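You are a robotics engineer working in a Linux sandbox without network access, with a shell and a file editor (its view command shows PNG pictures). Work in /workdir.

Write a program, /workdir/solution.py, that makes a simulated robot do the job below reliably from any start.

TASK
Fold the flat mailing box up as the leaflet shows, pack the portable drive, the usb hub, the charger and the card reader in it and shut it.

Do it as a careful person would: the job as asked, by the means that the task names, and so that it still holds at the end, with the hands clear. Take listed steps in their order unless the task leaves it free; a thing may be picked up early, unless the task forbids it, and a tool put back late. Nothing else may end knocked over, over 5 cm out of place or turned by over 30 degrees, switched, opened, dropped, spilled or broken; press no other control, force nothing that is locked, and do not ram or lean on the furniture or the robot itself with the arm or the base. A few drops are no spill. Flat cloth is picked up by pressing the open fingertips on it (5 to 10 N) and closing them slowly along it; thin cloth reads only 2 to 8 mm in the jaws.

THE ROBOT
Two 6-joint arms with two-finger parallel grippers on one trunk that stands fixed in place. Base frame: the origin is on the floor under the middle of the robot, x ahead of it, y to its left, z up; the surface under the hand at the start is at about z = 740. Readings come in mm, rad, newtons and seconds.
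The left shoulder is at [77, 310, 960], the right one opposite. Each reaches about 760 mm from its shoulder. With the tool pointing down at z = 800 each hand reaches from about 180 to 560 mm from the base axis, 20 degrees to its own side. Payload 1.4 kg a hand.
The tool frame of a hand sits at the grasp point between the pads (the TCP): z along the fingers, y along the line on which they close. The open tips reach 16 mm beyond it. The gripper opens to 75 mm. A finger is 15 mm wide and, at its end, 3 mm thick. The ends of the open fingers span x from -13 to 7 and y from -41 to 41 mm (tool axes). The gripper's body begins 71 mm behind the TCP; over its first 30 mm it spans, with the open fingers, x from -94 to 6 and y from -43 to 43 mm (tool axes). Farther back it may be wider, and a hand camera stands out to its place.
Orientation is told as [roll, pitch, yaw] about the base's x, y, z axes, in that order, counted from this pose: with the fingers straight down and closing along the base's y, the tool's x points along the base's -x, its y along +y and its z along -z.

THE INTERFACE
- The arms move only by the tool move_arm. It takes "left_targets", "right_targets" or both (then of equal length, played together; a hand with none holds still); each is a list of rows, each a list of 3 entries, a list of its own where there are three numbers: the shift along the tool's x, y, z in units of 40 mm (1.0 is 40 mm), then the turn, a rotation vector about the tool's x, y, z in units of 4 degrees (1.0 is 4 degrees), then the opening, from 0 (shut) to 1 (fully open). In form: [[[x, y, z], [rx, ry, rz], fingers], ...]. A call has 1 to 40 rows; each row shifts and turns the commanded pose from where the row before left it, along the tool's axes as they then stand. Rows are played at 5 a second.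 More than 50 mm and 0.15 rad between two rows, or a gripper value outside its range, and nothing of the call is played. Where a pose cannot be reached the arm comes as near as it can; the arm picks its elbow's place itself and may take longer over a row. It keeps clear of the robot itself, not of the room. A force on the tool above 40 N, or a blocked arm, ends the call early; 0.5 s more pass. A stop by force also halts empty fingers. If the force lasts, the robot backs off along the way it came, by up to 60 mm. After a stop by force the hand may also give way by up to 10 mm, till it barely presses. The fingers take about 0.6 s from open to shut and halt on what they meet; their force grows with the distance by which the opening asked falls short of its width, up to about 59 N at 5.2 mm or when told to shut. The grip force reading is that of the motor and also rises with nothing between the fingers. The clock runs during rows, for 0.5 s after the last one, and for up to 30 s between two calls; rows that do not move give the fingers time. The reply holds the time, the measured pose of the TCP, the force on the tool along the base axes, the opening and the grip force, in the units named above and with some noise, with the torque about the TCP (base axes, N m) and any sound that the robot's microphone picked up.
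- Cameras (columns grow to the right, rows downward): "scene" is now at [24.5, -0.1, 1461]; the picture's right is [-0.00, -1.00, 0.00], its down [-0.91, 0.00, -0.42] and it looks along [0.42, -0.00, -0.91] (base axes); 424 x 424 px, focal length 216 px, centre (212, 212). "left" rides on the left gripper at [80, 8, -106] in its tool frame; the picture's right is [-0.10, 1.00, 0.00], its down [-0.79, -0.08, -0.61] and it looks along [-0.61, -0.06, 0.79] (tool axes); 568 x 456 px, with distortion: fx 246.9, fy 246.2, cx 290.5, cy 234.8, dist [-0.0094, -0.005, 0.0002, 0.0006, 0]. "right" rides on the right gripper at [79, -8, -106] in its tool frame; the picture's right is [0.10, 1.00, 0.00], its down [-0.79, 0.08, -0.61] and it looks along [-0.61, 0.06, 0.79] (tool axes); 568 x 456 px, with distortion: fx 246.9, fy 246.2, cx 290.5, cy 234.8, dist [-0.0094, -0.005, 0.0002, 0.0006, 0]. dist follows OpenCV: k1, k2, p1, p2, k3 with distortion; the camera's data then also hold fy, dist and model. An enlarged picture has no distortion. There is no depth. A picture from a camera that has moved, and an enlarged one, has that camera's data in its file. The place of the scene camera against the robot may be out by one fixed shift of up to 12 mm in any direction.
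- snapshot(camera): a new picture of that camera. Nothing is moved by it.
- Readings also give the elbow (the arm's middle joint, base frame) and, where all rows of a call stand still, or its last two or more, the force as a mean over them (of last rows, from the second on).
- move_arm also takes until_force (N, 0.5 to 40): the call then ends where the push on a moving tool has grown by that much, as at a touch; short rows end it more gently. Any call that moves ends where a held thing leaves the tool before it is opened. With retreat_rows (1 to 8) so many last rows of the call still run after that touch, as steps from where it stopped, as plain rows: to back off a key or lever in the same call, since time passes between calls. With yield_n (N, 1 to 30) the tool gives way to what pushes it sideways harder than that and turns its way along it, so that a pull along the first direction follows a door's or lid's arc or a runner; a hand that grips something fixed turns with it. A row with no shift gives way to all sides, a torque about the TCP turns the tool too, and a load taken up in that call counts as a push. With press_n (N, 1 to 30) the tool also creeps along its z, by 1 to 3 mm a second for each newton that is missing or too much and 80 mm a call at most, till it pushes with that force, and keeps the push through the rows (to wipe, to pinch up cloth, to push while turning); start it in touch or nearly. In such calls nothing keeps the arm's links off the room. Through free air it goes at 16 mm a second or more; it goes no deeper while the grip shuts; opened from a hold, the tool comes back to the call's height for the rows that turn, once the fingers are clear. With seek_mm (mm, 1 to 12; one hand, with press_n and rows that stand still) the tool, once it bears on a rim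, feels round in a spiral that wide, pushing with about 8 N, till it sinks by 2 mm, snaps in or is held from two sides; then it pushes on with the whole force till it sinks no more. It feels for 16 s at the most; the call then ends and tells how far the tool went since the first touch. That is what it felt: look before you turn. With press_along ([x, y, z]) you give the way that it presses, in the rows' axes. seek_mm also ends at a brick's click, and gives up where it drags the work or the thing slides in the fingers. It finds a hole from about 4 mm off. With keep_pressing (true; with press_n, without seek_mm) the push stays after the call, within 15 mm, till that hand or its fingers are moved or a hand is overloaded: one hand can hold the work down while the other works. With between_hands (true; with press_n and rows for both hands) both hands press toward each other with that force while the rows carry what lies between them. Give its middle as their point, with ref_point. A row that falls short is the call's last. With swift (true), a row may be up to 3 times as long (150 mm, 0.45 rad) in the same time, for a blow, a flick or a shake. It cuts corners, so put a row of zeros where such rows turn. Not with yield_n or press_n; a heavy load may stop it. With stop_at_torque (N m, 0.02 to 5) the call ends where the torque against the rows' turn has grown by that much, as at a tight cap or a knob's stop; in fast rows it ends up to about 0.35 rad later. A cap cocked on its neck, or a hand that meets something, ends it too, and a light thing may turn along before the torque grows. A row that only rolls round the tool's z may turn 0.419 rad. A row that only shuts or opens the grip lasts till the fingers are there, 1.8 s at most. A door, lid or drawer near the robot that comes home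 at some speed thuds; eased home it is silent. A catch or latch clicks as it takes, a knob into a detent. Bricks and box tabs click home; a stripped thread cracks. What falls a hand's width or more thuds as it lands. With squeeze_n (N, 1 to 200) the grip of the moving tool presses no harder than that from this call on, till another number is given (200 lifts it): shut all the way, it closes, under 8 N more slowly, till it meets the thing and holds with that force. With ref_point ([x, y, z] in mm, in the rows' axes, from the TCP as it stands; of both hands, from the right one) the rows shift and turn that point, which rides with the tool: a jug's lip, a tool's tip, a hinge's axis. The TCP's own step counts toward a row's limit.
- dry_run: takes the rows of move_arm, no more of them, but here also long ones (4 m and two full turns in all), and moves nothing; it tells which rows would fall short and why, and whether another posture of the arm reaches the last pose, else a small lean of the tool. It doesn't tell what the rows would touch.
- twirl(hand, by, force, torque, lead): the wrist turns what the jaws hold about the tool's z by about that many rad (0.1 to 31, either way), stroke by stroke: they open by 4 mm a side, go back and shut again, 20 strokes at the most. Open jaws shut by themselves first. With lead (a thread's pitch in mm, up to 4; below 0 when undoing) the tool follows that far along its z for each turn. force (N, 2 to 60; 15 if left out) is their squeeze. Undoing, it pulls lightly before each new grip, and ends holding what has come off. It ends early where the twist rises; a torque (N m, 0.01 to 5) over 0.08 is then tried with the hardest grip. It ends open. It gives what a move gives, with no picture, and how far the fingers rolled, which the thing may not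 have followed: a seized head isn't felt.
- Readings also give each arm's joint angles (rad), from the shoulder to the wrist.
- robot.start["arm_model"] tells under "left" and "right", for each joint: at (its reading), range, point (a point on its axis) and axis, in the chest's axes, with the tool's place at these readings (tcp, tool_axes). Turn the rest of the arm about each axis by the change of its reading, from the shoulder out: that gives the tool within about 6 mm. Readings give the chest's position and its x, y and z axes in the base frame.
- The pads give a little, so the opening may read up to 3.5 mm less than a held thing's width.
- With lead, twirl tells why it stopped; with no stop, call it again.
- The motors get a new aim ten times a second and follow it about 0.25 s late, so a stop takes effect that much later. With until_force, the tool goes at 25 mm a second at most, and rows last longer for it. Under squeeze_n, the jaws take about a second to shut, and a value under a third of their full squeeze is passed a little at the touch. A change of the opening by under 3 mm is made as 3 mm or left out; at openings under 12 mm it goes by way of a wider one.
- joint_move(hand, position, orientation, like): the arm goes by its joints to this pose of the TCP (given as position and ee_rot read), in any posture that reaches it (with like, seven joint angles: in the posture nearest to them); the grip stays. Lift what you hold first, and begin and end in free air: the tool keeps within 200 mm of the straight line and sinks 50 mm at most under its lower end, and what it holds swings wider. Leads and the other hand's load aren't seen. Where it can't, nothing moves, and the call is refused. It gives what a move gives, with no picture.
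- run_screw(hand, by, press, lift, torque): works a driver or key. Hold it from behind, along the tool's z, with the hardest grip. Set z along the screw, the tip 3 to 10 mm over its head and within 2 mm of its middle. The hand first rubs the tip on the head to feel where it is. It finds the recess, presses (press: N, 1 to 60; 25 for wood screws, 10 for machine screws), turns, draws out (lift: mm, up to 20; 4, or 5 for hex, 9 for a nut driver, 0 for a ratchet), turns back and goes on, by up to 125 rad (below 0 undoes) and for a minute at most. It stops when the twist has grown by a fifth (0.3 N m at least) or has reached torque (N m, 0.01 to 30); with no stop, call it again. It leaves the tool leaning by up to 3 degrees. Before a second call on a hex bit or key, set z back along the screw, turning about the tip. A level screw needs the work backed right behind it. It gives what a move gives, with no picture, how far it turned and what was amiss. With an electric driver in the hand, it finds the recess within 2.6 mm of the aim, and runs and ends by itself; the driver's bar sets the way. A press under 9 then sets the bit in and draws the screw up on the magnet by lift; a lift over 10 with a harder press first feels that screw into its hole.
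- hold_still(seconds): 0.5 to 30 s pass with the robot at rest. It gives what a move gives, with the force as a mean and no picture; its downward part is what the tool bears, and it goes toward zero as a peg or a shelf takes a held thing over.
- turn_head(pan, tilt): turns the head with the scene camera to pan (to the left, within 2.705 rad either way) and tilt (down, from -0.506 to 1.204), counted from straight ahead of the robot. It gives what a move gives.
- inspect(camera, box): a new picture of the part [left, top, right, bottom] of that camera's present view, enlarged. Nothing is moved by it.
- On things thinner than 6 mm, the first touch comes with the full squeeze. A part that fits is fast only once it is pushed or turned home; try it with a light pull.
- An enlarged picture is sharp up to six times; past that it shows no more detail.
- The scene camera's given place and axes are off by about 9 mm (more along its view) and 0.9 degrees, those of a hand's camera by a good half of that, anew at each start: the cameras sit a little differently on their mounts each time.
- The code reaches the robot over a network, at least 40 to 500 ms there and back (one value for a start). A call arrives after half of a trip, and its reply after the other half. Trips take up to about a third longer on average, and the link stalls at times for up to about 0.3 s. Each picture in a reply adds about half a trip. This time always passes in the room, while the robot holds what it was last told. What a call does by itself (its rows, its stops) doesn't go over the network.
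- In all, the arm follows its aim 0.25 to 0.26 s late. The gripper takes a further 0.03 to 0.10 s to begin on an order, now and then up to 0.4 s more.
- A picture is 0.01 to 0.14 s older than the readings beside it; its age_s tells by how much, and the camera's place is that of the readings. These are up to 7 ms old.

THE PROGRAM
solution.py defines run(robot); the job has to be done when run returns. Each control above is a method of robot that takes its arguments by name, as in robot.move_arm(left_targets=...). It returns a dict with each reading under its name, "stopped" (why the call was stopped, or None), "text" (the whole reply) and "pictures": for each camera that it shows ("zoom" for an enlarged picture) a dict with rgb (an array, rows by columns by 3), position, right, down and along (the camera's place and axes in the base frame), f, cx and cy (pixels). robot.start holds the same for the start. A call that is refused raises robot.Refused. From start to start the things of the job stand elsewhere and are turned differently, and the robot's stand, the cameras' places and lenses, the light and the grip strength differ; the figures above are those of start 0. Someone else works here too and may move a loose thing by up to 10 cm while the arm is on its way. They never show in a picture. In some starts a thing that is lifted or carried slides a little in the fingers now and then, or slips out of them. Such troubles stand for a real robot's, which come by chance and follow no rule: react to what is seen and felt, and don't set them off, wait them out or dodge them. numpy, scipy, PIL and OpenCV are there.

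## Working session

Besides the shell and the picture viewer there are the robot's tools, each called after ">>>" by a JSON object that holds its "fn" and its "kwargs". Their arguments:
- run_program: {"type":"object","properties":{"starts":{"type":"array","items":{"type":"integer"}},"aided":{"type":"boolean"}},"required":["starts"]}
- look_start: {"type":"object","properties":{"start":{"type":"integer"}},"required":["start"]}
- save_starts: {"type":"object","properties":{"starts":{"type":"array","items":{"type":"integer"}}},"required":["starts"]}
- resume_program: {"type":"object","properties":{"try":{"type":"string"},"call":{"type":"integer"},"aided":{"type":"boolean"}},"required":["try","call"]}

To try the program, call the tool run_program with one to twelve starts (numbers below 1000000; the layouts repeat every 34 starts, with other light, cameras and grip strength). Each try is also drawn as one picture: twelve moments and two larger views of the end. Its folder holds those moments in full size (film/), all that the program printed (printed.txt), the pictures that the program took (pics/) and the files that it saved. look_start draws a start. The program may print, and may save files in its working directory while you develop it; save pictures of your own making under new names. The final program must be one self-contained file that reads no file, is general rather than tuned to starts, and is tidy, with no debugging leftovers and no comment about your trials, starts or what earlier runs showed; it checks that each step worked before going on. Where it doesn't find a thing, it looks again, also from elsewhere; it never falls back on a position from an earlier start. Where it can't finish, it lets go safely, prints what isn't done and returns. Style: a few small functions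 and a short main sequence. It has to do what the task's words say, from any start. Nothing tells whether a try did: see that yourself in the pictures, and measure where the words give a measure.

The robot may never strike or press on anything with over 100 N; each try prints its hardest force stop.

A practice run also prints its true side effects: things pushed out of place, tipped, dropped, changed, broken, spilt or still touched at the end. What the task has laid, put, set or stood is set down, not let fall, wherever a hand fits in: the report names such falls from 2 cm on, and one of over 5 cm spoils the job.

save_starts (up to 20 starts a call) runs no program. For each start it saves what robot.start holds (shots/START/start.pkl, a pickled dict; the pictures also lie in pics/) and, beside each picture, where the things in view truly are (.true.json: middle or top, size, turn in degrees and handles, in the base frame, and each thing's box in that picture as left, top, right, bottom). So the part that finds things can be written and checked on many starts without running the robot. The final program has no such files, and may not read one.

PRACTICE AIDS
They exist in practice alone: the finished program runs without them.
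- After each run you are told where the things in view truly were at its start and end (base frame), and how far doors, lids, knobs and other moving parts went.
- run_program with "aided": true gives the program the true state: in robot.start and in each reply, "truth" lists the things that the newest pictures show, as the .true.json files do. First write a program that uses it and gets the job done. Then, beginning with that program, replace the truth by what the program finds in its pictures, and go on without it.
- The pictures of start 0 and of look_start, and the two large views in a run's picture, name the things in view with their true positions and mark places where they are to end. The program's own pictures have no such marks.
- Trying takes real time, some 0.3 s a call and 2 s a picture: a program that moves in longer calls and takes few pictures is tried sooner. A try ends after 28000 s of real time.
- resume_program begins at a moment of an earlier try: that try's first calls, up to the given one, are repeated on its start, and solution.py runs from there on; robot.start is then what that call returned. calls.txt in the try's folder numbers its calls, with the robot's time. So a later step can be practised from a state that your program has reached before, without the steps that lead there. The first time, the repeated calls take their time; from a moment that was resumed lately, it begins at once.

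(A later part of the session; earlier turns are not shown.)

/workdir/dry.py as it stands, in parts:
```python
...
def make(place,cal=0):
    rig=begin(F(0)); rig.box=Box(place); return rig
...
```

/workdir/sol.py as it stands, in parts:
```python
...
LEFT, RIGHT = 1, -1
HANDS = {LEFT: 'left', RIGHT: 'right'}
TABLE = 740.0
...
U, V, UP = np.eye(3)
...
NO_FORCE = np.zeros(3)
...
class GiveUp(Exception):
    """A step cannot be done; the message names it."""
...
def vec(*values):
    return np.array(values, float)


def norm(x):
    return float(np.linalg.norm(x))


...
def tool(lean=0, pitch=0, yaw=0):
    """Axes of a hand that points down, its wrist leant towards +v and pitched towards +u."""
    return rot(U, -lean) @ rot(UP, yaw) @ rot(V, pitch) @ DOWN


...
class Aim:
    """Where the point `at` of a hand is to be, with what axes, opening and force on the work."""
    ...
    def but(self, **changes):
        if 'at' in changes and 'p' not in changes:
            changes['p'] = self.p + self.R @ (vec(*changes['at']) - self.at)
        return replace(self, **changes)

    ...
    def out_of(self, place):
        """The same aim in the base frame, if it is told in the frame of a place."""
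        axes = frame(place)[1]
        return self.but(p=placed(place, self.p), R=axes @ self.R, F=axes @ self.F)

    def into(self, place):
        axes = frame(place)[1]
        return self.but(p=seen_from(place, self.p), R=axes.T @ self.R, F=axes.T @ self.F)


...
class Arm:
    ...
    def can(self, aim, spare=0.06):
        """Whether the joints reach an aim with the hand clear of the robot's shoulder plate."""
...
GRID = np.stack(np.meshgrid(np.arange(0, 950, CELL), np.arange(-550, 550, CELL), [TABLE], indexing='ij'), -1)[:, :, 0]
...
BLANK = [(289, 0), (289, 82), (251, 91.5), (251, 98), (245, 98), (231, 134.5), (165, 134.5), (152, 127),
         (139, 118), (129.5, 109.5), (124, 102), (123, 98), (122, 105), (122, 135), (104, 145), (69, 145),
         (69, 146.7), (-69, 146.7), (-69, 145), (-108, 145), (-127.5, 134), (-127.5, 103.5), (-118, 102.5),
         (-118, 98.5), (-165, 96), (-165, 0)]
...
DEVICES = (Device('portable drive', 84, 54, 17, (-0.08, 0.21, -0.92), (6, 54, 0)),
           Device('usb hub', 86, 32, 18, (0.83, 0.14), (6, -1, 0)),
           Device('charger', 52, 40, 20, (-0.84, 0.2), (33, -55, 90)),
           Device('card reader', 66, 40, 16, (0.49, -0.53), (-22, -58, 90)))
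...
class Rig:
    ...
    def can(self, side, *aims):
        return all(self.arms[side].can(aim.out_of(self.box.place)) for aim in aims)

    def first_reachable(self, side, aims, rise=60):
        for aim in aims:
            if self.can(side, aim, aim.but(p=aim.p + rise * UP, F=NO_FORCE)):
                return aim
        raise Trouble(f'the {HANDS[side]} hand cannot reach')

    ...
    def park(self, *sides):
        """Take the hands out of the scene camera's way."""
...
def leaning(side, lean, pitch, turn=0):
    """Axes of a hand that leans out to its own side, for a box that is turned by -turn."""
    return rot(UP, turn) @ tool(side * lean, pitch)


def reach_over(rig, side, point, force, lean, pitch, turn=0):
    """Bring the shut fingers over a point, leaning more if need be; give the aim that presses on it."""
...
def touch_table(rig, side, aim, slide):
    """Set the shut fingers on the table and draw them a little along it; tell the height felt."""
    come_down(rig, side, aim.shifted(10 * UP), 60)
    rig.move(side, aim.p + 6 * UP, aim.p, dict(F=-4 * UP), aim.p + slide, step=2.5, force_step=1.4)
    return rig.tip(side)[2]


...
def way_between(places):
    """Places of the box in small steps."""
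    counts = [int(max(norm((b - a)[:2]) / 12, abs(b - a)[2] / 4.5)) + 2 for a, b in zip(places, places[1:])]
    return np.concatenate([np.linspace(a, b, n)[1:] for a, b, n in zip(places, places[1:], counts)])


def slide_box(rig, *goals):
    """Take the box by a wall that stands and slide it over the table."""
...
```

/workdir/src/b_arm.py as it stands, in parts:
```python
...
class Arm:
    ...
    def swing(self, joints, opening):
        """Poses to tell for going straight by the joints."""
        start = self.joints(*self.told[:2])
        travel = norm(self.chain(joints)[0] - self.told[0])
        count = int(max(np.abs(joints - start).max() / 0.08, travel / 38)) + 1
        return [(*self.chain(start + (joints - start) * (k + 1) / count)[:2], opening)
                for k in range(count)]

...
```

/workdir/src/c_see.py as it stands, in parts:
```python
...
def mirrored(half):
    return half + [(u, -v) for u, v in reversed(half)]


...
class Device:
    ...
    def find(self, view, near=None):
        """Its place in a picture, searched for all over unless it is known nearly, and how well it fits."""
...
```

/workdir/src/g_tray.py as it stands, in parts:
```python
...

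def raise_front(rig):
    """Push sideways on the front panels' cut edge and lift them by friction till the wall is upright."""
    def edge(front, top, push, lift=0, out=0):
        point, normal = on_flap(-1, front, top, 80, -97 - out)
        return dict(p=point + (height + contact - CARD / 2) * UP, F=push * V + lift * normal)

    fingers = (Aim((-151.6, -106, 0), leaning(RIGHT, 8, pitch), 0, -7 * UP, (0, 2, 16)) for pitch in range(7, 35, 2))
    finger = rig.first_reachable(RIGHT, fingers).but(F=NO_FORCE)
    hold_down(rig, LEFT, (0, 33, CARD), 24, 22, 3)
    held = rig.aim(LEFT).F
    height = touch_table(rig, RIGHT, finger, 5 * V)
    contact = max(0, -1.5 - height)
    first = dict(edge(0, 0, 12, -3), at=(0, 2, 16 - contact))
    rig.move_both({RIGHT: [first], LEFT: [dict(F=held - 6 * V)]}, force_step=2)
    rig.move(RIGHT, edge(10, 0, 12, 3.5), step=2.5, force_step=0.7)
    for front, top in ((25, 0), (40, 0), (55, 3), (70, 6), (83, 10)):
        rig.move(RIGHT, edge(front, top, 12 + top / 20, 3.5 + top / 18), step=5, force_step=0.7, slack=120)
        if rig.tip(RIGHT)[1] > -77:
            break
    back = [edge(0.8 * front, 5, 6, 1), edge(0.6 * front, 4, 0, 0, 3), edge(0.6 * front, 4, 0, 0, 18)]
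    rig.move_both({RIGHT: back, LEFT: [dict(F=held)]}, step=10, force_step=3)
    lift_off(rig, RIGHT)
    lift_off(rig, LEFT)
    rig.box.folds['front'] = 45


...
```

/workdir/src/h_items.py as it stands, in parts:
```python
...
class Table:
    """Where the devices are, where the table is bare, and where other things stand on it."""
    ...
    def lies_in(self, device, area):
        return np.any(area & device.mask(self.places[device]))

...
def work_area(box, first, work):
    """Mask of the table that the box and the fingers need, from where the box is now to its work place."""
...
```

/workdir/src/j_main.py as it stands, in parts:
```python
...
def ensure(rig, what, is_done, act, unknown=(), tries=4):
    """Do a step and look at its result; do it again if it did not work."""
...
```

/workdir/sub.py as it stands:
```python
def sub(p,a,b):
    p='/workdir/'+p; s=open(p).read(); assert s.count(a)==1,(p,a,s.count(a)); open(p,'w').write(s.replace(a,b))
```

```bash
cd /workdir && cat src/h_items.py src/i_lid.py src/j_main.py
```

```text
# ------------------------------------------------------------------------------------ packing

HOVER, OVER_DEVICES, OVER_WALL = 90, 27, 53
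TRAY = dict.fromkeys(['front', 'top', 'inner', *itertools.product(('side', 'front ear', 'back ear'), HANDS)], 90)


def find_device(rig, device, view):
    """Look for a device in the scene camera's picture, then with each hand's camera."""
    place, score = device.find(view)
    if score > 0.3:
        close = rig.scene_view(placed(place, [(*corner, 0) for corner in rectangle(130, 130)]))
        close.table_colour = view.table_colour
        place, score = device.find(close)
    for side, x in itertools.product(HANDS, (330, 420)):
        if score < 0.55:
            rig.swing({side: Aim((x, 140 * side, TABLE + 170), tool(0, 20), 75).into(rig.box.place)})
            place, score = device.find(rig.hand_view(side))
            rig.park()
    if score < 0.55:
        raise GiveUp(f'finding the {device.name}')
    return place


def widened(mask, margin):
    return cv2.dilate(np.uint8(mask), np.ones((2 * margin // CELL + 1,) * 2, np.uint8)) > 0


def hand_points(aim):
    balls = hand_balls(aim.g)
    return aim.p + (balls[:, :3] - aim.at) @ aim.R.T, balls[:, 3]


class Table:
    """Where the devices are, where the table is bare, and where other things stand on it."""

    def __init__(self, rig):
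        view = rig.scene_view(table_corners())
        self.places = {device: find_device(rig, device, view) for device in DEVICES}
        shown = {device: from_above(view, view.cover([device.solid(place)], view.light.shape), 0, 0)
                 for device, place in self.places.items()}
        self.hidden = {device: widened(mask, 8) for device, mask in shown.items()}
        hue, blue, light = (cv2.blur(from_above(view, view.tones[..., k], 0, 9), (3, 3)) for k in range(3))
        self.bare = (abs(hue) < 0.05) & (abs(blue) < 0.055) & (light > -0.4)
        strange = ((blue > 0.13) | (blue < -0.45) | (hue > 0.4)) & (light < 2)
        self.clutter = np.float32(strange & ~widened(sum(shown.values()), 12))

    def lies_in(self, device, area):
        return np.any(area & device.mask(self.places[device]))

    def brushes(self, aim):
        """How much of a hand comes down among the other things."""
        points, radii = hand_points(aim)
        depth = np.clip(1 - (points[:, 2] - radii - TABLE) / 92, 0, 1)
        return sample(self.clutter, (points - GRID[0, 0])[:, 1::-1] / CELL, 0) @ depth

    def spots(self, rig, device, area):
        """Handy bare places outside an area where a device has room however it is turned, the nearest first."""
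        free = np.uint8((self.bare | self.hidden[device]) & ~widened(area, 4))
        room = CELL * cv2.distanceTransform(free, cv2.DIST_L2, 5) - np.hypot(device.length, device.width) / 2
        front = min(rig.box.place[0] - 100, *(place[0] for place in self.places.values()))
        handy = np.min([np.linalg.norm((GRID - arm.base)[..., :2], axis=-1) for arm in rig.arms.values()], 0) < 470
        points, place = GRID[::3, ::3][((room > 4) & handy & (GRID[..., 0] > front))[::3, ::3]], self.places[device]
        points = sorted(points, key=lambda point: norm((point - place)[:2]))
        return [vec(x, y, place[2] + turn) for x, y, _ in points[:150:3] for turn in (0, -40, 40, -80, 80)]


def is_inside(box, device, place):
    return np.all(abs(seen_from(box.place, device.solid(place))[:, :2]) < (72, 105))


def slots(box, device, place):
    """Places in the box for a device that now lies at a place, its own slot first."""
    turn = (box.place[2] + device.slot[2] - place[2] + 90) % 180 - 90
    shifts = sorted(itertools.product(range(-24, 25, 4), repeat=2), key=norm)
    return [vec(*placed(box.place, (*np.add(device.slot[:2], shift), 0))[:2], place[2] + option)
            for shift in shifts for option in (turn, turn - np.copysign(180, turn))]


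def carry_legs(box, device, start, goal):
    """Legs of (x, y, yaw, height) for a device: low all the way, but for where it crosses the box's wall."""
    stops = [(*start, 0), (*start, OVER_DEVICES), (*goal, OVER_DEVICES), (*goal, 0)]
    if is_inside(box, device, goal):
        gate = (*placed(box.place, np.copysign(170, seen_from(box.place, start)[1]) * V)[:2], goal[2])
        stops[2:] = (*gate, OVER_DEVICES), (*gate, OVER_WALL), (*goal, OVER_WALL), (*goal, CARD)
    stops = np.array(stops)
    counts = [int(max(norm((b - a)[:2]) / 22, abs(b - a)[2] / 5.9, abs(b - a)[3] / 12)) + 2
              for a, b in zip(stops, stops[1:])]
    return [np.linspace(a, b, count) for a, b, count in zip(stops, stops[1:], counts)]


def holding(grip, place, height=0):
    return grip.shifted(height * UP).out_of(place)


class Move:
    """Plans and makes one move of a device, with the hand and the device clear of the box and the others."""

    def __init__(self, rig, table, device, box=None):
        self.rig, self.table, self.device, self.box = rig, table, device, box or rig.box
        self.start, walls = table.places[device], self.box.points()
        others = [other.points(place) for other, place in table.places.items() if other != device]
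        self.obstacles = cKDTree(np.concatenate([walls[walls[:, 2] > TABLE + 6], *others]))

    def hand_fits(self, side, aim):
        points, radii = hand_points(aim)
        return (self.rig.arms[side].can(aim, 0.08) and min(points[:, 2] - radii) > TABLE
                and min(self.obstacles.query(points)[0] - radii) > 0)

    def can_come_down(self, side, grip, place):
        return all(self.hand_fits(side, holding(grip, place, height)) for height in (0, 30, 60, HOVER))

    def device_fits(self, stop):
        return self.obstacles.query(self.device.points(stop) + stop[3] * UP)[0].min() > 4.5

    def grips(self):
        """Hands and aims in the device's frame for taking it, the most upright and the least hemmed in first."""
        def cost(side, grip):
            return (np.arccos(-grip.R[2, 2]) * 6 + abs(grip.p[0]) / 6 + self.table.brushes(grip.out_of(self.start))
                    + norm((self.start - self.rig.arms[side].base)[:2]) / 50)

        options = [(side, Aim((along, 0, 4 + abs(pitch) / 8), tool(0, pitch, turn), min(self.device.width + 22, 75),
                              at=(-3, 0, 16)))
                   for side in HANDS for turn in (0, 180) for pitch in range(-30, 31, 10) for along in (0, -12, 12)]
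        return sorted((option for option in options if self.can_come_down(*option, self.start)),
                      key=lambda option: cost(*option))[:14]

    def plan(self, goals):
        """A hand, a grip and the first of the goals that the device can be carried to, or None."""
        grips = self.grips()
        for goal in goals if grips else ():
            stops = np.concatenate(carry_legs(self.box, self.device, self.start, goal)[1:])[::-1]
            for side, grip in grips if all(map(self.device_fits, stops[:-2])) else ():
                held = grip.but(g=self.device.width + 5)
                if (self.table.brushes(holding(held, goal)) < 1 and self.hand_fits(side, holding(held, goal, HOVER))
                        and all(self.hand_fits(side, holding(held, stop, stop[3])) for stop in stops)):
                    return side, grip, goal
        return None

    def hover(self, side, grip):
        """Check with the hand's camera that the device is still at its place, and tell that place more exactly."""
        self.rig.swing({side: holding(grip.but(g=75), self.start, HOVER).into(self.box.place)})
        seen, score = self.device.find(self.rig.hand_view(side), self.start)
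        if score < 0.4 or norm((seen - self.start)[:2]) > 15 or abs(seen[2] - self.start[2]) > 25:
            raise Trouble('it is not where it was')
        return seen

    def carry(self, side, grip, goal):
        """Take the device to a goal and set it down; if something is in the way, it goes back to where it lay."""
        def aims(stops, opening=0):
            return [holding(grip.but(g=opening), stop, stop[3]).into(self.box.place) for stop in stops]

        rig, start, way_back = self.rig, self.hover(side, grip), []
        rig.move(side, *aims([(*start, 30)], grip.g))
        rig.move(side, *aims([(*start, 0)], grip.g), step=10, slack=8)
        rig.move(side, dict(g=0))
        if abs(rig.opening(side) - self.device.width) > 6:
            raise Trouble('the fingers missed it')
        for leg in carry_legs(self.box, self.device, start, goal):
            rig.move(side, *aims(leg[1:]), slack=99)
            way_back = [*leg[::-1], *way_back]
            if norm(rig.aim(side).p - rig.tip(side)) > 9:
                rig.move(side, *aims(way_back))
                break
        rig.move(side, dict(F=-2 * UP))
        rig.move(side, *[dict(g=rig.opening(side) + 7)] * 3, dict(F=NO_FORCE))
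        rig.move(side, rig.aim(side).p + HOVER * UP, step=18)

    def draw(self):
        """Press on the device and slide it over bare table to where it is easier to take."""
        rig, device, start = self.rig, self.device, self.start
        side = LEFT if start[1] > self.box.place[1] else RIGHT
        free, handy = self.table.bare | self.table.hidden[device], vec(380, 240 * side, start[2])
        shifts = [rot(UP, angle) @ U * length for angle in range(0, 360, 15) for length in (30, 60, 90, 120)]
        shifts = [shift for shift in shifts if np.sum(device.mask(start, start + shift) & ~free) < 8]
        goal = min((start + shift for shift in shifts), key=lambda place: norm(place - handy), default=start)
        away = np.degrees(np.arctan2(*(start - rig.arms[side].base)[1::-1])) - start[2]
        for pitch, turn in itertools.product((0, -15, 15, -30, 30, -40, -46), (0, 45, -45)):
            press = Aim((0, 0, device.height), tool(0, pitch, away + turn), at=(np.clip(-pitch, -7, 7), 0, 16))
            if self.can_come_down(side, press, start) and self.can_come_down(side, press, goal):
                seen = self.hover(side, press)
                first, last = (holding(press, place).into(self.box.place) for place in (seen, goal))
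                pull = 3 * (last.p - first.p) / max(norm(last.p - first.p), 1)
                rig.move(side, *[first.shifted(height * UP) for height in (60, 40, 20, 10)])
                rig.move(side, first, dict(F=-5 * UP), step=5)
                rig.move(side, dict(F=pull - 5 * UP), last.p, step=10, slack=50)
                rig.move(side, dict(F=-3 * UP), dict(F=NO_FORCE), last.p + HOVER * UP)
                return
        raise Trouble('no hand reaches it')

    def make(self, goals):
        plan = self.plan(goals)
        attempt(self.rig, f'moving the {self.device.name}', (lambda: self.carry(*plan)) if plan else self.draw)


def work_area(box, first, work):
    """Mask of the table that the box and the fingers need, from where the box is now to its work place."""
    parts = [(place, mirrored(BLANK)) for place in (box.place, *way_between([box.place, work]))]
    parts += [(work, rectangle(50, 70) + middle) for middle in ((183, -135), (10, -147 * first))]
    if not side_is_up(box, first):
        parts += [(box.place, rectangle(50, 70) + (10, 147 * first))]
    return widened(sum(grid_mask(placed(place, [(u, v, 0) for u, v in outline])) for place, outline in parts), 4)


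def choose_work(rig):
    """The side wall to begin with, and a work place in good reach that has few devices in its way."""
    table, (x, y, _) = Table(rig), rig.box.place
    first = min(HANDS, key=lambda side: norm(placed(rig.box.place, 147 * side * V) - rig.arms[side].base))

    def cost(work):
        area = work_area(rig.box, first, work)
        blocked = sum(table.lies_in(device, area) for device in DEVICES)
        return blocked + abs(work[1] - y) / 200 + np.sum(table.clutter * area * (GRID[..., 0] > 230)) / 50

    return first, min((vec(np.clip(x, 351, 372), across, 0) for across in (-50, -25, 0, 25)), key=cost)


def clear_way(rig, first, work):
    """Move aside the devices that lie in the way, and fetch those that could not be packed from where they lie."""
    tray, tries = Box(work, TRAY | dict(back=38)), dict.fromkeys(DEVICES, 4)

    def is_amiss(device):
        goals = slots(tray, device, table.places[device])[:2]
        return table.lies_in(device, area) or not Move(rig, table, device, tray).plan(goals)

    while True:
        table, area = Table(rig), work_area(rig.box, first, work)
        device = max(DEVICES, key=lambda device: tries[device] * is_amiss(device))
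        if not (tries[device] and is_amiss(device)):
            return
        Move(rig, table, device).make(table.spots(rig, device, area))
        tries[device] -= 1


def pack(rig):
    """Put the devices in the box, till a picture shows them all inside."""
    for _ in range(4 * len(DEVICES)):
        table = Table(rig)
        left = [device for device in DEVICES if not is_inside(rig.box, device, table.places[device])]
        if not left:
            return
        Move(rig, table, left[0]).make(slots(rig.box, left[0], table.places[left[0]]))
    raise GiveUp('packing the ' + ' and the '.join(device.name for device in left))


# ------------------------------------------------------------------------------------ steps 7 and 8

LID_HINGE = vec(71.6, 0, 46.6)


def lay_lid_back(rig):
    """Hold the tray by its front wall and press the lid down, so that its flaps can be folded on the table."""
    def on_lid(angle, force, above=0):
        point, normal = on_flap(1, angle, 0, 115, -70)
        return Aim(point + (CARD / 2 + above) * normal, leaning(RIGHT, 15, -25), 0, -force * normal)

    now = rig.box.folds['back'] + 0.6 * rig.box.folds['lid']
    hold_down(rig, LEFT, (-68, 60, RIM + 1), 8, 20, 3)
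    rig.swing({RIGHT: on_lid(now + 15, 0, 20)})
    rig.move(RIGHT, *[on_lid(angle, np.clip((now + 3 - angle) / 6, 0, 2.5)) for angle in np.arange(now + 6, 9, -10)],
             on_lid(4, 3), step=10)
    rig.move(RIGHT, on_lid(10, 0), on_lid(25, 0), on_lid(40, 0), step=15, force_step=4)
    lift_off(rig, LEFT)
    rig.box.folds |= dict(back=13, lid=0)


def sweep(rig, side, crease, inward, radius, axes, force, end):
    """Drive the fingertips round a crease from outside, with as much force as the card turns out to need."""
    goal = None
    for _ in range(18):
        off = rig.tip(side) - 0.8 * rig.aim(side).F * [1, 1, 0] - crease
        angle, distance = np.degrees(np.arctan2(off[2], -off @ inward)), np.hypot(off[2], off @ inward)
        if angle > end - 3:
            return
        if goal:
            force = np.clip(force + (goal - angle - 4) * 0.1, 3.5, 14)
        goal = min(angle + 18, end + 1)
        (c, s), (c2, s2) = cos_sin(goal), cos_sin(max(angle + 9, 45))
        push = force * (s2 * inward + c2 * UP) + np.clip((radius - distance) * 0.3, -2, 2) * (s2 * UP - c2 * inward)
        rig.move(side, dict(p=crease + radius * (s * UP - c * inward) + 0.8 * push * [1, 1, 0], F=push, R=axes(goal)),
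                 step=6, force_step=4, slack=40)
    raise Trouble('the flap does not fold')


def fold_flap(rig, side, name, crease, holder, pitch, force, end, turn=0):
    """Slip a finger under a flap of the lid, press the lid on the table and sweep the flap up and over."""
    inward, folded = rot(UP, turn) @ V * -side, rig.box.folds[name] > 20

    def axes(angle):
        return leaning(side, np.interp(angle, [40, 110], [45, 25]), pitch, turn)

    hold = reach_over(rig, -side, *holder, turn)
    beside = Aim(crease - 52 * inward + 3 * UP, axes(0), at=(3, 0, 16))
    low = crease + (touch_table(rig, side, beside, NO_FORCE) + 1.5) * UP
    rig.move(side, dict(p=low - 50 * inward, F=NO_FORCE), low - 30 * inward, step=8, force_step=4)
    rig.move(-side, hold.but(p=hold.p + 30 * UP, F=NO_FORCE))
    rig.move_both({-side: [hold.but(F=-3 * UP)], side: [dict(F=(0.7 * inward + 1.5 * UP) * (not folded))]},
                  step=5, force_step=4)
    rig.move_both({-side: [hold], side: [dict(F=(2 * inward + 3 * UP) * (not folded))]}, force_step=4)
    crease = crease + inward * np.clip((rig.tip(-side) - hold.p) @ inward * 0.7, -5, 5)
    if folded:
        c, s = cos_sin(min(rig.box.folds[name], end) - 12)
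        rig.move(side, dict(p=crease + 27 * (s * UP - c * inward), F=1.5 * inward + UP), step=6)
    sweep(rig, side, crease + UP * CARD / 2, inward, 27.5, axes, force - 1.5 * folded, end)
    if end > 110:
        rig.move(side, dict(p=crease + 27 * inward + 7 * UP, F=-22 * UP), step=4, force_step=3)
        away = [dict(p=crease + 23 * inward + 18 * UP, F=-3 * UP), dict(p=crease + 8 * inward + 32 * UP, F=NO_FORCE),
                crease - 8 * inward + 70 * UP]
    else:
        away = [dict(p=crease - 22 * inward + 20 * UP, F=NO_FORCE), crease - 45 * inward + 22 * UP,
                crease - 55 * inward + 70 * UP]
    rig.move(side, *away, step=12, force_step=5)
    lift_off(rig, -side)
    rig.box.folds[name] = 0.6 * (160 if end > 110 else end)


def fold_wing(rig, side):
    fold_flap(rig, side, ('wing', side), vec(190, 97 * side, 0), ((180, -45 * side, 2), 15, 20, -28), -16, 6, 140)


def fold_tuck(rig):
    """The tuck is folded only half way: its spring is what later holds the lid shut."""
    fold_flap(rig, RIGHT, 'tuck', vec(251, 0, 0), ((183, 0, 2), 21, 35, -5), -5, 7.5, 80, turn=90)


def behind_lid(angle, force, behind=0, radius=118, lean=45):
    """The right fingertips on the lid's outer face; the angle counts the back wall's fold and the lid's."""
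    back = np.interp(angle, [0, 20, 98], [0, 14, 90])
    point, normal = on_flap(1, back, angle - back, 45.3 + radius, 0, 45.3)
    return Aim(point - (CARD / 2 + behind) * normal, leaning(RIGHT, lean, -5, 90), 0, force * normal, (3, 0, 16))


def astride_tuck(slope, tuck, share=1):
    """One left finger on the lid, which slopes up by so much, and the other on the tuck."""
    (c, s), (c2, s2) = cos_sin(slope), cos_sin(tuck)
    along, down = vec(-c, 0, s), vec(-s, 0, -c)
    along_tuck, outward = c2 * along + s2 * down, s2 * along - c2 * down
    on_lid = LID_HINGE + 115 * along - 1.3 * down
    across = LID_HINGE + 134 * along + 27 * along_tuck + 1.3 * outward - on_lid
    push = share * 7.4 * np.clip((tuck - 52) / 50, 0, 1)
    force = share * max(0.3, (0.28 - push * (0.027 + 0.134 * c2)) / 0.115) * down - push * outward
    y = across / norm(across)
    z = y * y[2] - UP
    axes = np.c_[np.cross(y, z) / norm(z), y, z / norm(z)]
    return Aim(on_lid + 0.8 * force * [1, 1, 0], axes, norm(across) - 1.5, force, (0, -norm(across) / 2 - 0.75, 16))


def behind_back_wall(force, out=0, height=35):
    return Aim((73 + out - 0.8 * force, 0, height), leaning(RIGHT, 30, -5, 90), 0, -force * U, (0, 2.5, 16))


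def swing_lid_over(rig):
    """The left hand holds the front wall down while the right brings the lid over the tray."""
    now = max(0, rig.box.folds['back'] + rig.box.folds['lid'] - 20)
    hold_down(rig, LEFT, (-68, 0, RIM + 1), 10, 35, -5, 90)
    beyond, under = (behind_lid(now, 0, -8 * (now < 5), radius) for radius in (179, 111))
    come_down(rig, RIGHT, beyond, 70)
    rig.move(RIGHT, under, step=15)
    rig.move(RIGHT, *[behind_lid(angle, np.interp(angle, [85, 100], [2, 2.8]), np.interp(angle, [0, 45, 70], [10, 5, 0]))
                      for angle in np.arange(now + 20, 121, 10)], behind_lid(120, 2.8), step=12)
    rig.move(RIGHT, behind_lid(130, 3, 0, 105, 40), behind_lid(140, 3.6, 0, 85, 40), behind_lid(150, 4, 0, 72, 40), step=8)
    rig.move(LEFT, dict(F=NO_FORCE), dict(p=(-105, 0, 64), at=TIP), (-125, 0, 125), force_step=5)


def shut_lid(rig):
    """The left hand takes the lid over and steers the tuck in, while the right keeps the box from sliding."""
    swing_lid_over(rig)
    over = astride_tuck(30, 50, 0)
    rig.move(LEFT, over.shifted(20 * UP), over.shifted(4 * UP))
    rig.move_both({LEFT: [astride_tuck(29, 52, 0.5), astride_tuck(28, 54)],
                   RIGHT: [behind_lid(150, 2, 0, 72, 40), behind_lid(150, 0, 10, 72, 40)]})
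    rig.move(RIGHT, (50, 0, 110), behind_back_wall(0, 15, 70), behind_back_wall(0, 8))
    ease = np.zeros(3)
    for slope, tuck in ((27, 65), (25, 78), (23, 90), (22, 101), (19, 101), (16, 101), (13, 97), (10, 92)):
        aim = astride_tuck(slope, tuck)
        rig.move_both({LEFT: [aim.but(F=aim.F + ease)], RIGHT: [behind_back_wall(aim.F[0] + ease[0])]},
                      step=4, force_step=1)
        lag = {side: rig.aim(side).p - rig.tip(side) for side in HANDS}
        ease = np.clip(ease + vec(0.15 * (lag[LEFT] - lag[RIGHT])[0], 0, 0.1 * lag[LEFT][2]), -2, 2)
    slack = aim.but(p=aim.p - 0.8 * aim.F * [1, 1, 0], F=-1.5 * UP)
    rig.move_both({LEFT: [slack], RIGHT: [behind_back_wall(0, 3)]}, step=4, force_step=2)
    rig.move(RIGHT, behind_back_wall(0, 15, 70), behind_lid(168, 0, 10, 85, 30), behind_lid(170, 3, 0, 85, 30))
    rig.move(LEFT, dict(F=NO_FORCE), slack.p + vec(-40, 0, 20), (-150, 0, 120))
    rig.move(RIGHT, behind_lid(175, 6, 0, 85, 30), behind_lid(180, 8, 0, 85, 30), dict(F=-12 * UP), step=6)
    lift_off(rig, RIGHT)
    rig.box.folds |= dict(back=88, lid=92, tuck=85)


# ------------------------------------------------------------------------------------ the job

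ROOMY, TURNING, TURNED = vec(345, -10, 0), vec(345, 25, -45), vec(380, 60, -90)


def ensure(rig, what, is_done, act, unknown=(), tries=4):
    """Do a step and look at its result; do it again if it did not work."""
    for _ in range(tries):
        if not is_done():
            attempt(rig, what, act, unknown)
    if not is_done():
        raise GiveUp(what)


def keep_at(rig, *way):
    def is_there():
        return norm((rig.box.place - way[-1])[:2]) < 12 and abs(rig.box.place[2] - way[-1][2]) < 5
    ensure(rig, 'sliding the box into place', is_there, lambda: slide_box(rig, *way))


def fold_tray(rig, first, work):
    """Steps 1 to 6 of the leaflet."""
    box, folds = rig.box, rig.box.folds
    for side in (first, -first):
        clear_way(rig, first, work)
        ensure(rig, 'folding the side walls up', lambda: side_is_up(box, side), lambda: fold_side(rig, side),
               [('side', side), ('front ear', side), ('back ear', side)])
        clear_way(rig, first, work)
        keep_at(rig, work)
    for side in HANDS:
        ears = [('front ear', side), ('back ear', side)]
        ensure(rig, 'folding the ears in', lambda: all(ear_is_in(box, *ear) for ear in ears),
               lambda: fold_ears(rig, side), [*ears, ('side', side)])
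        keep_at(rig, work)
    ensure(rig, 'folding the front wall up', lambda: folds['front'] > 36, lambda: raise_front(rig), ['front'])
    keep_at(rig, work)
    ensure(rig, 'rolling the inner wall over', lambda: is_rolled(box), lambda: roll_front(rig), ['front'])
    clear_way(rig, first, work)
    ensure(rig, 'folding the back wall up', lambda: folds['back'] > 28, lambda: raise_back(rig), ['back', 'lid'])


def shut_box(rig):
    """Steps 7 and 8 of the leaflet."""
    folds = rig.box.folds
    keep_at(rig, ROOMY)
    ensure(rig, 'laying the lid back', lambda: folds['back'] < 22, lambda: lay_lid_back(rig), ['back', 'lid'])
    for side in HANDS:
        ensure(rig, 'folding the lid wings', lambda: folds['wing', side] > 86, lambda: fold_wing(rig, side),
               [('wing', side), 'back'])
    keep_at(rig, TURNING, TURNED)
    ensure(rig, 'folding the tuck flap', lambda: folds['tuck'] > 36, lambda: fold_tuck(rig), ['tuck', 'back'])
    ensure(rig, 'shutting the lid', lambda: folds['back'] + folds['lid'] > 167, lambda: shut_lid(rig),
           ['back', 'lid'])


def run(robot):
    rig = Rig(robot)
    try:
        calibrate(rig)
        fold_tray(rig, *choose_work(rig))
        pack(rig)
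        shut_box(rig)
        print('The box is folded, packed and shut.')
    except (GiveUp, Trouble, robot.Refused) as reason:
        print(f'Not done: {reason}, and the steps after it.')
        rig.let_go()
```

```bash
cd /workdir && cat harness.py && cat tmp/full_plan.py && cat dry.py && cat evalplan.py && cat fake2.py | head -80; cat build.sh rp.sh sub.py
```

```text
"""development only: wraps sol.py with printing and saved states"""
import sys,pickle,copy,time,glob,traceback,inspect
sys.path.insert(0,'/workdir')
import numpy as np, sol, coll
from sol import *
np.set_printoptions(precision=1,suppress=True,linewidth=200)
N={'front wall':'front','wall top':'top','inner wall':'inner','back wall':'back','lid':'lid','lid flap':'tuck'}
for s,n in HANDS.items(): N.update({f'{n} side':('side',s),f'{n} front ear':('front ear',s),f'{n} back ear':('back ear',s),f'{n} lid wing':('wing',s)})
SHORT={v:''.join(w[0] for w in k.split()).upper() for k,v in N.items()}
FROM=['']; DRY=[]; STATES={}; LOOKS=[]; VERBOSE=[1]; OUT=[]; LAST={}
def truth_of(r):
    T={t['name'].replace('flat mailing box ',''):t for t in r.get('truth',[])}
    folds={N[n]:t['now'] for n,t in T.items() if n in N and 'now' in t}; t=T.get('flat mailing box')
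    return folds,(None if t is None else vec(t['centre'][0],t['centre'][1],(t['yaw']+270)%360-180)),T
def changes(r):
    folds,place,T=truth_of(r); out=[f'{SHORT[k]}={v:.0f}' for k,v in folds.items() if abs(LAST.get(k,0)-v)>1.5]
    LAST.update({k:v for k,v in folds.items() if abs(LAST.get(k,0)-v)>1.5})
    if place is not None and (norm(place-LAST.get('place',0))>1.5 or T['flat mailing box']['tilt']):
        LAST['place']=place; out.append(f"@{place[0]:.0f},{place[1]:.0f},{place[2]:.0f}"+(f" tilt{T['flat mailing box']['tilt']}" if T['flat mailing box']['tilt'] else ''))
    for n in ('portable drive','usb hub','charger','card reader'):
        if n in T:
            p=vec(*T[n]['centre'],T[n]['yaw'])
            if norm(p-LAST.get(n,0))>2.5: LAST[n]=p; out.append(f"{n.split()[-1][:3]}:{p[0]:.0f},{p[1]:.0f},{p[2]-740:.0f},y{p[3]:.0f}"+(f",t{T[n]['tilt']}" if T[n]['tilt'] else ''))
    return ' '.join(out)
def caller():
    fr=[f for f in inspect.stack(0) if f.filename.endswith(('sol.py','solution.py')) and f.function not in('play','move','move_both','swing','swing_joints','<lambda>','<dictcomp>','<listcomp>','commands')]
    return f'{fr[0].function}:{fr[0].lineno}' if fr else '?'
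class Spy:
    def __init__(s,robot): s.robot=robot; s.n=0; s.last=robot.start; s.Refused=robot.Refused; s.start=robot.start
    def __getattr__(s,name):
        def call(**k):
            r=getattr(s.robot,name)(**k); s.n+=1; s.last=s.last|r; return r
        return call
_play=Rig.play
def way_gap(rig,poses):
    P={h:[e for _,e in rig.arms[h].rows(poses[h])] if h in poses else [rig.arms[h].told] for h in HANDS}
    if min(norm(a[0]-b[0]) for a in P[LEFT] for b in P[RIGHT])>330: return 99
    return min(coll.gap(*[rig.arms[h].joints(*P[h][min(i,len(P[h])-1)][:2]) for h in HANDS]) for i in range(max(map(len,P.values()))))
def play(rig,poses,**k):
    wg=way_gap(rig,poses) if DRY else 99
    try: _play(rig,poses,**k)
    except Trouble as e: print('   TROUBLE in play:',e); raise
    finally:
        r=rig.reply; who=caller(); gap=min(wg,coll.gap(rig.joints(LEFT),rig.joints(RIGHT)))
        extra=[l for l in r['text'].split('\n') if not l.startswith(('left_','right_','t:','chest','head','stops so far')) and 'joints allow' not in l]
        free=who.startswith(('park','calibrate')) or inspect.stack(0)[1].function=='swing_joints'
        ch=changes(r)
        if VERBOSE[0] and not free or extra or gap<30 or ch and VERBOSE[0]:
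            s=f'{rig.robot.n} {who}'
            for h in ([] if free else poses):
                F=frame(rig.box.place)[1].T@r[HANDS[h]+'_wrist_force']
                s+=f" {HANDS[h][0]}{np.round(rig.tip(h)).astype(int)} lag{np.round(rig.aim(h).p-rig.tip(h)).astype(int)} F{np.round(F).astype(int)}"+(f' o{rig.opening(h):.1f}' if rig.opening(h)>0.5 else '')
            print(' '.join(s.split()).replace('[ ','['),ch,f'GAP{gap:.0f}' if gap<35 else '',*extra)
Rig.play=play
_commands=Arm.commands
def commands(arm,way):
    if DRY:
        bad=[a for a in way if not arm.can(a,0.0)]
        if bad: print('PLATE',caller(),arm.name,len(bad),bad[0].p)
    return _commands(arm,way)
Arm.commands=commands
def keep(rig):
    STATES[round(rig.robot.last['t'],1)]=copy.deepcopy({k:v for k,v in rig.__dict__.items() if k not in('robot','reply','scene')}|{'cam':rig.scene.camera,'pic':{k:v for k,v in rig.scene.picture.items()}})
_fit=Box.fit
def fit(box,view,unknown=(),moved=False):
    prior=copy.deepcopy(box); t=time.time(); q=_fit(box,view,unknown,moved); r=RIG[0].robot.last
    folds,place,T=truth_of(r); LOOKS.append(dict(pic=view.picture,camera=view.camera,prior=prior,unknown=unknown,moved=moved,folds=folds,place=place,T=T))
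    print(f"{RIG[0].robot.n} t{r['t']:.0f} LOOK q{q:.2f} {box.place} true-{'' if place is None else place-box.place}",' '.join(f"{SHORT[k]}={box.folds[k]:.0f}({folds.get(k,np.nan):.0f})" for k in unknown),f'{time.time()-t:.1f}s')
    return q
Box.fit=fit
_look=Rig.look
def look(rig,*a,**k):
    v=_look(rig,*a,**k); keep(rig); return v
Rig.look=look
RIG=[None]
def begin(robot):
    rig=RIG[0]=Rig.__new__(Rig); spy=Spy(robot); t=round(robot.start['t'],1)
    if t<1: rig.__init__(spy); return rig
    for f in sorted(glob.glob(f'/workdir/runs/{FROM[0]}*/rigs.pkl'))[::-1]:
        S=pickle.load(open(f,'rb'))
        for k,st in sorted(S.items(),key=lambda x:abs(x[0]-t)):
            if abs(k-t)<2.5 and all(norm(st['arms'][h].told[0]-vec(*robot.start[HANDS[h]+'_position']))<25 for h in HANDS):
                print('state from',f,k); rig.__dict__.update(st); rig.robot=spy; rig.reply=robot.start; rig.scene=View(st['pic']); rig.scene.camera=st['cam']; return rig
    raise RuntimeError('no state')
def drive(robot,plan):
    import io,contextlib
    buf=io.StringIO()
    with contextlib.redirect_stdout(buf): drive_(robot,plan)
    open('trace.txt','w').write(buf.getvalue())
    print('\n'.join(l[:200] for l in buf.getvalue().split('\n') if l and (not l[0].isdigit() or 'heard' in l or 'leant' in l)))
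def drive_(robot,plan):
    rig=begin(robot); t0=time.time()
    try: plan(rig)
    except Exception as e: print('ENDED',repr(e),[(f.name,f.lineno) for f in traceback.extract_tb(e.__traceback__)][1:])
    finally:
        print(f"end t={rig.robot.last['t']:.0f} calls={rig.robot.n} real={time.time()-t0:.0f} cpu={time.process_time():.0f}")
        pickle.dump(STATES,open('rigs.pkl','wb')); pickle.dump(LOOKS,open('looks.pkl','wb')); pickle.dump(FINDS,open('finds.pkl','wb'))
_find=Device.find; FINDS=[]
def find(d,view,near=None):
    p,q=_find(d,view,near); rig=RIG[0]; folds,place,T=truth_of(rig.robot.last); e=''
    if place is not None: LAST['off']=place-rig.box.place
    if d.name in T and 'off' in LAST:
        t=T[d.name]; e=p+LAST['off']-vec(*t['centre'][:2],t['yaw']+90); e[2]=(e[2]+90)%180-90; e=np.round(e).astype(int)
    if near is not None: FINDS.append((d.name,view.picture,view.camera,near,p,q))
    if near is not None or q<0.62: print(f"{rig.robot.n} {'HOVER' if near is not None else 'WEAK'} {d.name} q{q:.2f} {p} d{'' if near is None else p-near} err{e}")
    return p,q
Device.find=find
import sys; sys.path.insert(0,'/workdir')
from harness import *
def plan(rig):
    calibrate(rig)
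    first,work=choose_work(rig); print('work',first,work)
    fold_tray(rig,first,work)
    pack(rig)
    shut_box(rig)
    print('ALL DONE')
def run(robot): drive(robot,plan)
"""offline: run the steps with ideal arms and no vision; prints reach trouble and small gaps"""
from harness import *
import harness,fake2,json
def quiet(rig,*u): rig.park()
Rig.look=quiet; DRY.append(1); sol.clear_way=lambda *a:None
class F(fake2.Fake):
    def move_arm(s,**k):
        r=super().move_arm(**k)
        for h in('left','right'):
            if r[h+'_opening']<0.1 and any(f.function in('grip_wall','squeeze_double_wall','roll_front') for f in inspect.stack(0)): r[h+'_opening']=3
        r['text']='heard: click, click' if k.get('squeeze_n')==12 else 't:'; return r
Rig.tip=lambda rig,side: rig.aim(side).p
def make(place,cal=0):
    rig=begin(F(0)); rig.box=Box(place); return rig
if __name__=='__main__':
    VERBOSE[0]=0
    if sys.argv[1]=='first':
      for n in range(20):
        t=[t for t in json.load(open(f'shots/{n}/pics/000_scene.true.json'))['things'] if t['name']=='flat mailing box'][0]
        rig=make(vec(*t['centre'][:2],t['yaw']+90)); rig.park()
        first=min(HANDS,key=lambda side:norm(placed(rig.box.place,147*side*V)-rig.arms[side].base)); print('--',n,rig.box.place,first)
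        try:
            fold_side(rig,first); rig.park(); p=rig.box.place
            for y in (-50,25): rig.box.place=p; slide_box(rig,vec(np.clip(p[0],351,372),y,0)); rig.park()
        except Trouble as e: print('TROUBLE',e,[(f.name,f.lineno) for f in traceback.extract_tb(e.__traceback__)][1:4])
    else:
      for a in sys.argv[1:]:
        w=vec(*eval(a)); rig=make(w); print('--',w); rig.park()
        try: fold_tray(rig,RIGHT,w); shut_box(rig)
        except GiveUp as e: print('GIVEUP',e)
"""offline: staging and packing plans on the saved overviews (pictures are repainted after each move)"""
from evalitems import *
import fake2,sol,copy
ims=[]; _draw=Move.draw
for n in (NS if len(sys.argv)<2 else map(int,sys.argv[1:])):
    v,place,tp,T=load(n); rig=Rig(fake2.Fake(n)); rig.box=Box(place); t0=time.time()
    rig.scene_view=lambda *a:v
    sol.Table=Table; table=Table(rig); off=(tp-place)*[1,1,0]
    # shift everything to the true frame
    k=np.round(off[:2]/CELL).astype(int); rig.box.place=place+off
    table.bare=np.roll(table.bare,k,(0,1)); table.clutter=np.roll(table.clutter,k,(0,1)); table.places={d:p+off for d,p in table.places.items()}
    sol.Table=lambda rig:table; log=[]; old=dict(table.places); moves=[]
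    def fake_carry(self,side,grip,goal):
        d=self.device; p=table.places[d]; pitch=np.degrees(np.arccos(-grip.R[2,2])); skew=(np.degrees(np.arctan2(grip.R[0,1],grip.R[1,1]))+90)%180-90
        log.append(f"{d.name.split()[-1][:3]}{'L' if side>0 else 'R'} p{pitch:.0f}"+(f' s{skew:.0f}' if abs(skew)>1 else '')+(f' a{grip.p[0]:.0f}' if grip.p[0] else '')+(f" b{table.brushes(grip.out_of(p)):.1f}" if table.brushes(grip.out_of(p))>0.05 else '')+(f' ->{goal[0]:.0f},{goal[1]:.0f}' if not is_inside(rig.box,d,goal) else f" off{norm(seen_from(rig.box.place,goal)[:2]-d.slot[:2]):.0f}")+f' t{goal[2]-p[2]:.0f}')
        table.bare=table.bare|(cv2.dilate(np.uint8(d.mask(table.places[d])),np.ones((7,7)))>0); table.places[d]=goal; table.bare&=cv2.dilate(np.uint8(d.mask(table.places[d])),np.ones((7,7)))==0; table.hidden[d]=widened(d.mask(goal),12)
    Move.carry=fake_carry; table.hidden={d:np.roll(m,k,(0,1)) for d,m in table.hidden.items()}
    def hover(self,side,grip): self.side,self.grip=side,grip; return self.start
    def draw(self):
        got=[]; rig.move=lambda side,*g,**k: got.append(g); _draw(self); goal=vec(*placed(rig.box.place,got[2][1])[:2],self.start[2]); log.append('DRAW'); fake_carry(self,self.side,self.grip,goal)
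    Move.hover=hover; Move.draw=draw; rig.let_go=lambda:None; rig.look=lambda *a:None
    bare0=table.bare.copy()
    first,work=choose_work(rig); area=work_area(rig.box,first,work); clear_way(rig,first,work)
    left=[d.name for d in DEVICES if np.any(table.lies_in(d,area))]; staged=dict(table.places)
    log.append('||'); rig.box=Box(work,TRAY|dict(back=38))
    try:
        pack(rig)
    except GiveUp as e: log.append(repr(e))
    print(n,HANDS[first],work[:2],'; '.join(log),'STILL' if left else '',left or '',f'{time.time()-t0:.0f}s')
    im=np.dstack([bare0*110+area*70,bare0*110+table.clutter*0,bare0*110+table.clutter*140]).astype(np.uint8)
    for d in DEVICES:
        im[grid_mask(d.solid(old[d])[:4])>0]=(0,200,200); im[grid_mask(d.solid(staged[d])[:4])>0]=(0,255,0)
    im=np.ascontiguousarray(im[::-1,::-1][40:205,20:255]); cv2.putText(im,str(n),(3,15),0,0.5,(255,255,255)); ims.append(im)
while len(ims)%4: ims.append(0*ims[0])
cv2.imwrite('tmp/a.png',cv2.resize(np.vstack([np.hstack(ims[i:i+4]) for i in range(0,len(ims),4)]),None,fx=1.5,fy=1.5))
"""offline stand-in for the robot (ideal arms, still pictures)"""
import sys,pickle,runpy,os,numpy as np,cv2
sys.path.insert(0,'/workdir')
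from sol import *
class Fake:
    class Refused(Exception): pass
    def __init__(s,n=0):
        s.start=pickle.load(open(f'/workdir/shots/{n}/start.pkl','rb')); s.r={k:v for k,v in s.start.items() if k not in('pictures','truth')}; s.r.update(text='t:',stopped=None)
        s.P={h:[vec(*s.r[h+'_position']),Rotation.from_euler('xyz',s.r[h+'_ee_rot']).as_matrix()@DOWN] for h in('left','right')}
    def move_arm(s,**k):
        r=dict(s.r); n=0
        for h in s.P:
            rows=k.get(h+'_targets',[]); assert len(rows)<=40 and (not rows or n in(0,len(rows))); n=max(n,len(rows))
            for d,w,g in rows:
                p,R=s.P[h]; assert norm(d)*40<=50 and np.radians(norm(w)*4)<=0.15 and 0<=g<=1,(d,w)
                s.P[h]=[p+R@vec(*d)*40,R@rot(w,4)]; r[h+'_opening']=75*g
            r[h+'_position']=s.P[h][0].tolist(); r[h+'_ee_rot']=Rotation.from_matrix(s.P[h][1]@DOWN).as_euler('xyz').tolist()
        r['t']+=0.8+0.2*n; s.r=r; return r
    def joint_move(s,hand,position,orientation,like): return s.r
    def hold_still(s,seconds): s.r=dict(s.r,t=s.r['t']+seconds); return s.r
    def turn_head(s,pan,tilt): return s.r
    def snapshot(s,camera): return dict(pictures=s.start['pictures'])
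    def inspect(s,camera,box):
        p=dict(s.start['pictures'][camera]); k=424/(box[2]-box[0]); assert min(box)>=0 and max(box)<=424
        p.update(rgb=cv2.resize(p['rgb'][box[1]:box[3],box[0]:box[2]],(424,424),interpolation=cv2.INTER_CUBIC),f=p['f']*k,cx=(p['cx']-box[0])*k,cy=(p['cy']-box[1])*k)
        return dict(pictures={'zoom':p})
if __name__=='__main__':
    os.chdir('/workdir/tmp'); runpy.run_path('/workdir/solution.py')['run'](Fake(int(sys.argv[1]) if len(sys.argv)>1 else 0))
#!/bin/bash
cd /workdir; cat src/[a-z]_*.py > sol.py; python3 -m pyflakes sol.py 2>/dev/null; wc -l sol.py
#!/bin/bash
cd /workdir; cp "$1" _t.py; shift; python3 _t.py "$@"; rm -f _t.py
def sub(p,a,b):
    p='/workdir/'+p; s=open(p).read(); assert s.count(a)==1,(p,a,s.count(a)); open(p,'w').write(s.replace(a,b))
```

```bash
cd /workdir && cat > tmp/ed.py <<'EOF'
from sub import sub
sub('src/g_tray.py','''def raise_front(rig):
    """Push sideways on the front panels' cut edge and lift them by friction till the wall is upright."""
''','''BESIDE_FRONT = Aim((-151.6, -106, 0), leaning(RIGHT, 8, 9), 0, -7 * UP, (0, 2, 16))


def prying_place(rig, work):
    """The work place, turned till the right hand gets beside the front panels with room to the robot's body."""
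    places = [work + (0, -1.5 * turn, turn) for turn in range(0, 36, 5)]
    return next((x for x in places if rig.arms[RIGHT].can(BESIDE_FRONT.out_of(x - (5, 0, 2)))), places[-1])


def raise_front(rig):
    """Push sideways on the front panels' cut edge and lift them by friction till the wall is upright."""
''')
sub('src/g_tray.py','''    fingers = (Aim((-151.6, -106, 0), leaning(RIGHT, 8, pitch), 0, -7 * UP, (0, 2, 16)) for pitch in range(7, 35, 2))
    finger = rig.first_reachable(RIGHT, fingers).but(F=NO_FORCE)
''','')
sub('src/g_tray.py','touch_table(rig, RIGHT, finger, 5 * V)','touch_table(rig, RIGHT, BESIDE_FRONT.but(F=NO_FORCE), 5 * V)')
sub('src/j_main.py','''    ensure(rig, 'folding the front wall up', lambda: folds['front'] > 36, lambda: raise_front(rig), ['front'])
''','''    ensure(rig, 'folding the front wall up', lambda: folds['front'] > 36,
           lambda: raise_front(rig) if rig.can(RIGHT, BESIDE_FRONT) else slide_box(rig, prying_place(rig, work)),
           ['front'], tries=7)
''')
sub('src/h_items.py','''        place, score = device.find(close)
    for side, x in itertools.product(HANDS, (330, 420)):
        if score < 0.55:
            rig.swing({side: Aim((x, 140 * side, TABLE + 170), tool(0, 20), 75).into(rig.box.place)})
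''','''        place, close_score = device.find(close, place)
        score = max(score, close_score)
    for side, x in itertools.product(HANDS, (280, 400)):
        if score < 0.5:
            rig.swing({side: Aim((x, 160 * side, TABLE + 140), tool(), 75).into(rig.box.place)})
''')
sub('src/h_items.py','''    if score < 0.55:
        raise GiveUp(f'finding''','''    if score < 0.5:
        raise GiveUp(f'finding''')
sub('src/h_items.py','''def work_area(box, first, work):
    """Mask of the table that the box and the fingers need, from where the box is now to its work place."""
    parts = [(place, mirrored(BLANK)) for place in (box.place, *way_between([box.place, work]))]
''','''def work_area(rig, first, work):
    """Mask of the table that the box and the fingers need, from where the box is now to its work place."""
    box = rig.box
    way = [box.place, work] + [prying_place(rig, work)] * (box.folds['front'] < 36)
    parts = [(place, mirrored(BLANK)) for place in (box.place, *way_between(way))]
''')
sub('src/h_items.py','''        area = work_area(rig.box, first, work)
        blocked = sum(table.lies_in(device, area) for device in DEVICES)
        return blocked + abs(work[1] - y) / 200 + np.sum(table.clutter * area * (GRID[..., 0] > 230)) / 50

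    return first, min((vec(np.clip(x, 351, 372), across, 0) for across in (-50, -25, 0, 25)), key=cost)
''','''        area = work_area(rig, first, work)
        blocked = sum(table.lies_in(device, area) for device in DEVICES)
        return (blocked + norm((work - rig.box.place)[:2]) / 200 + prying_place(rig, work)[2] / 40
                + np.sum(table.clutter * area * (GRID[..., 0] > 230)) / 50)

    return first, min((vec(x, y, 0) for x in (351, 371, 391) for y in (-50, -25, 0, 25)), key=cost)
''')
sub('src/h_items.py','table, (x, y, _) = Table(rig), rig.box.place','table = Table(rig)')
sub('src/h_items.py','table, area = Table(rig), work_area(rig.box, first, work)','table, area = Table(rig), work_area(rig, first, work)')
sub('evalplan.py','work_area(rig.box,first,work)','work_area(rig,first,work)')
EOF
./rp.sh tmp/ed.py && ./build.sh && time python3 dry.py 351,-50,0 351,25,0 371,-50,0 371,25,0 391,-50,0 391,25,0 403,-60,-5 403,37,5 403,-60,5 403,37,-5 | grep -v "^[0-9]"
```

```text
1735 sol.py
-- [351. -50.   0.]
rolling the inner wall over: the left hand cannot reach
rolling the inner wall over: the left hand cannot reach
rolling the inner wall over: the left hand cannot reach
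rolling the inner wall over: the left hand cannot reach
GIVEUP rolling the inner wall over
-- [351.  25.   0.]
-- [371. -50.   0.]
-- [371.  25.   0.]
-- [391. -50.   0.]
-- [391.  25.   0.]
-- [403. -60.  -5.]
-- [403.  37.   5.]
-- [403. -60.   5.]
-- [403.  37.  -5.]
real	0m55.860s
user	0m55.520s
sys	0m0.437s
```

```bash
cd /workdir && cat > tmp/t.py <<'EOF'
from dry import *
VERBOSE[0]=0
for x in (339,351,363,375):
  for y in (-62,-50,-37,-25,-12):
    out=[]
    for yaw in (-5,0,5):
        rig=make(vec(x,y,yaw)); rig.park(); s=''
        for how in (((42,12,CARD),24,27,0),((-67,73,RIM+4),28,24,5)):
            try: a=reach_over(rig,LEFT,*how); s+=f'{np.degrees(np.arcsin(-a.R[1,2])):3.0f}'
            except Trouble as e: s+='  X'
        out.append(s)
    print(x,y,' |'.join(out))
EOF
./rp.sh tmp/t.py
```

```text
339 -62  27 24 | 27  X | 27  X
339 -50  27 24 | 27  X | 27  X
339 -37  27 24 | 27  X | 27  X
339 -25  27 24 | 27  X | 27  X
339 -12  27 24 | 27 24 | 27 24
351 -62  27 24 | 27  X | 27  X
351 -50  27 24 | 27  X | 27  X
351 -37  27 24 | 27 24 | 27  X
351 -25  27 24 | 27 24 | 27  X
351 -12  27 24 | 27 24 | 27  X
363 -62  27 24 | 27 24 | 27  X
363 -50  27 24 | 27 24 | 27  X
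363 -37  27 24 | 27 24 | 27  X
363 -25  27 24 | 27 24 | 27  X
363 -12  27 24 | 27 24 | 27  X
375 -62  27 24 | 27 24 | 27 24
375 -50  27 24 | 27 24 | 27 24
375 -37  27 24 | 27 24 | 27 24
375 -25  27 24 | 27 24 | 27 24
375 -12  27 24 | 27 24 | 27 24
```

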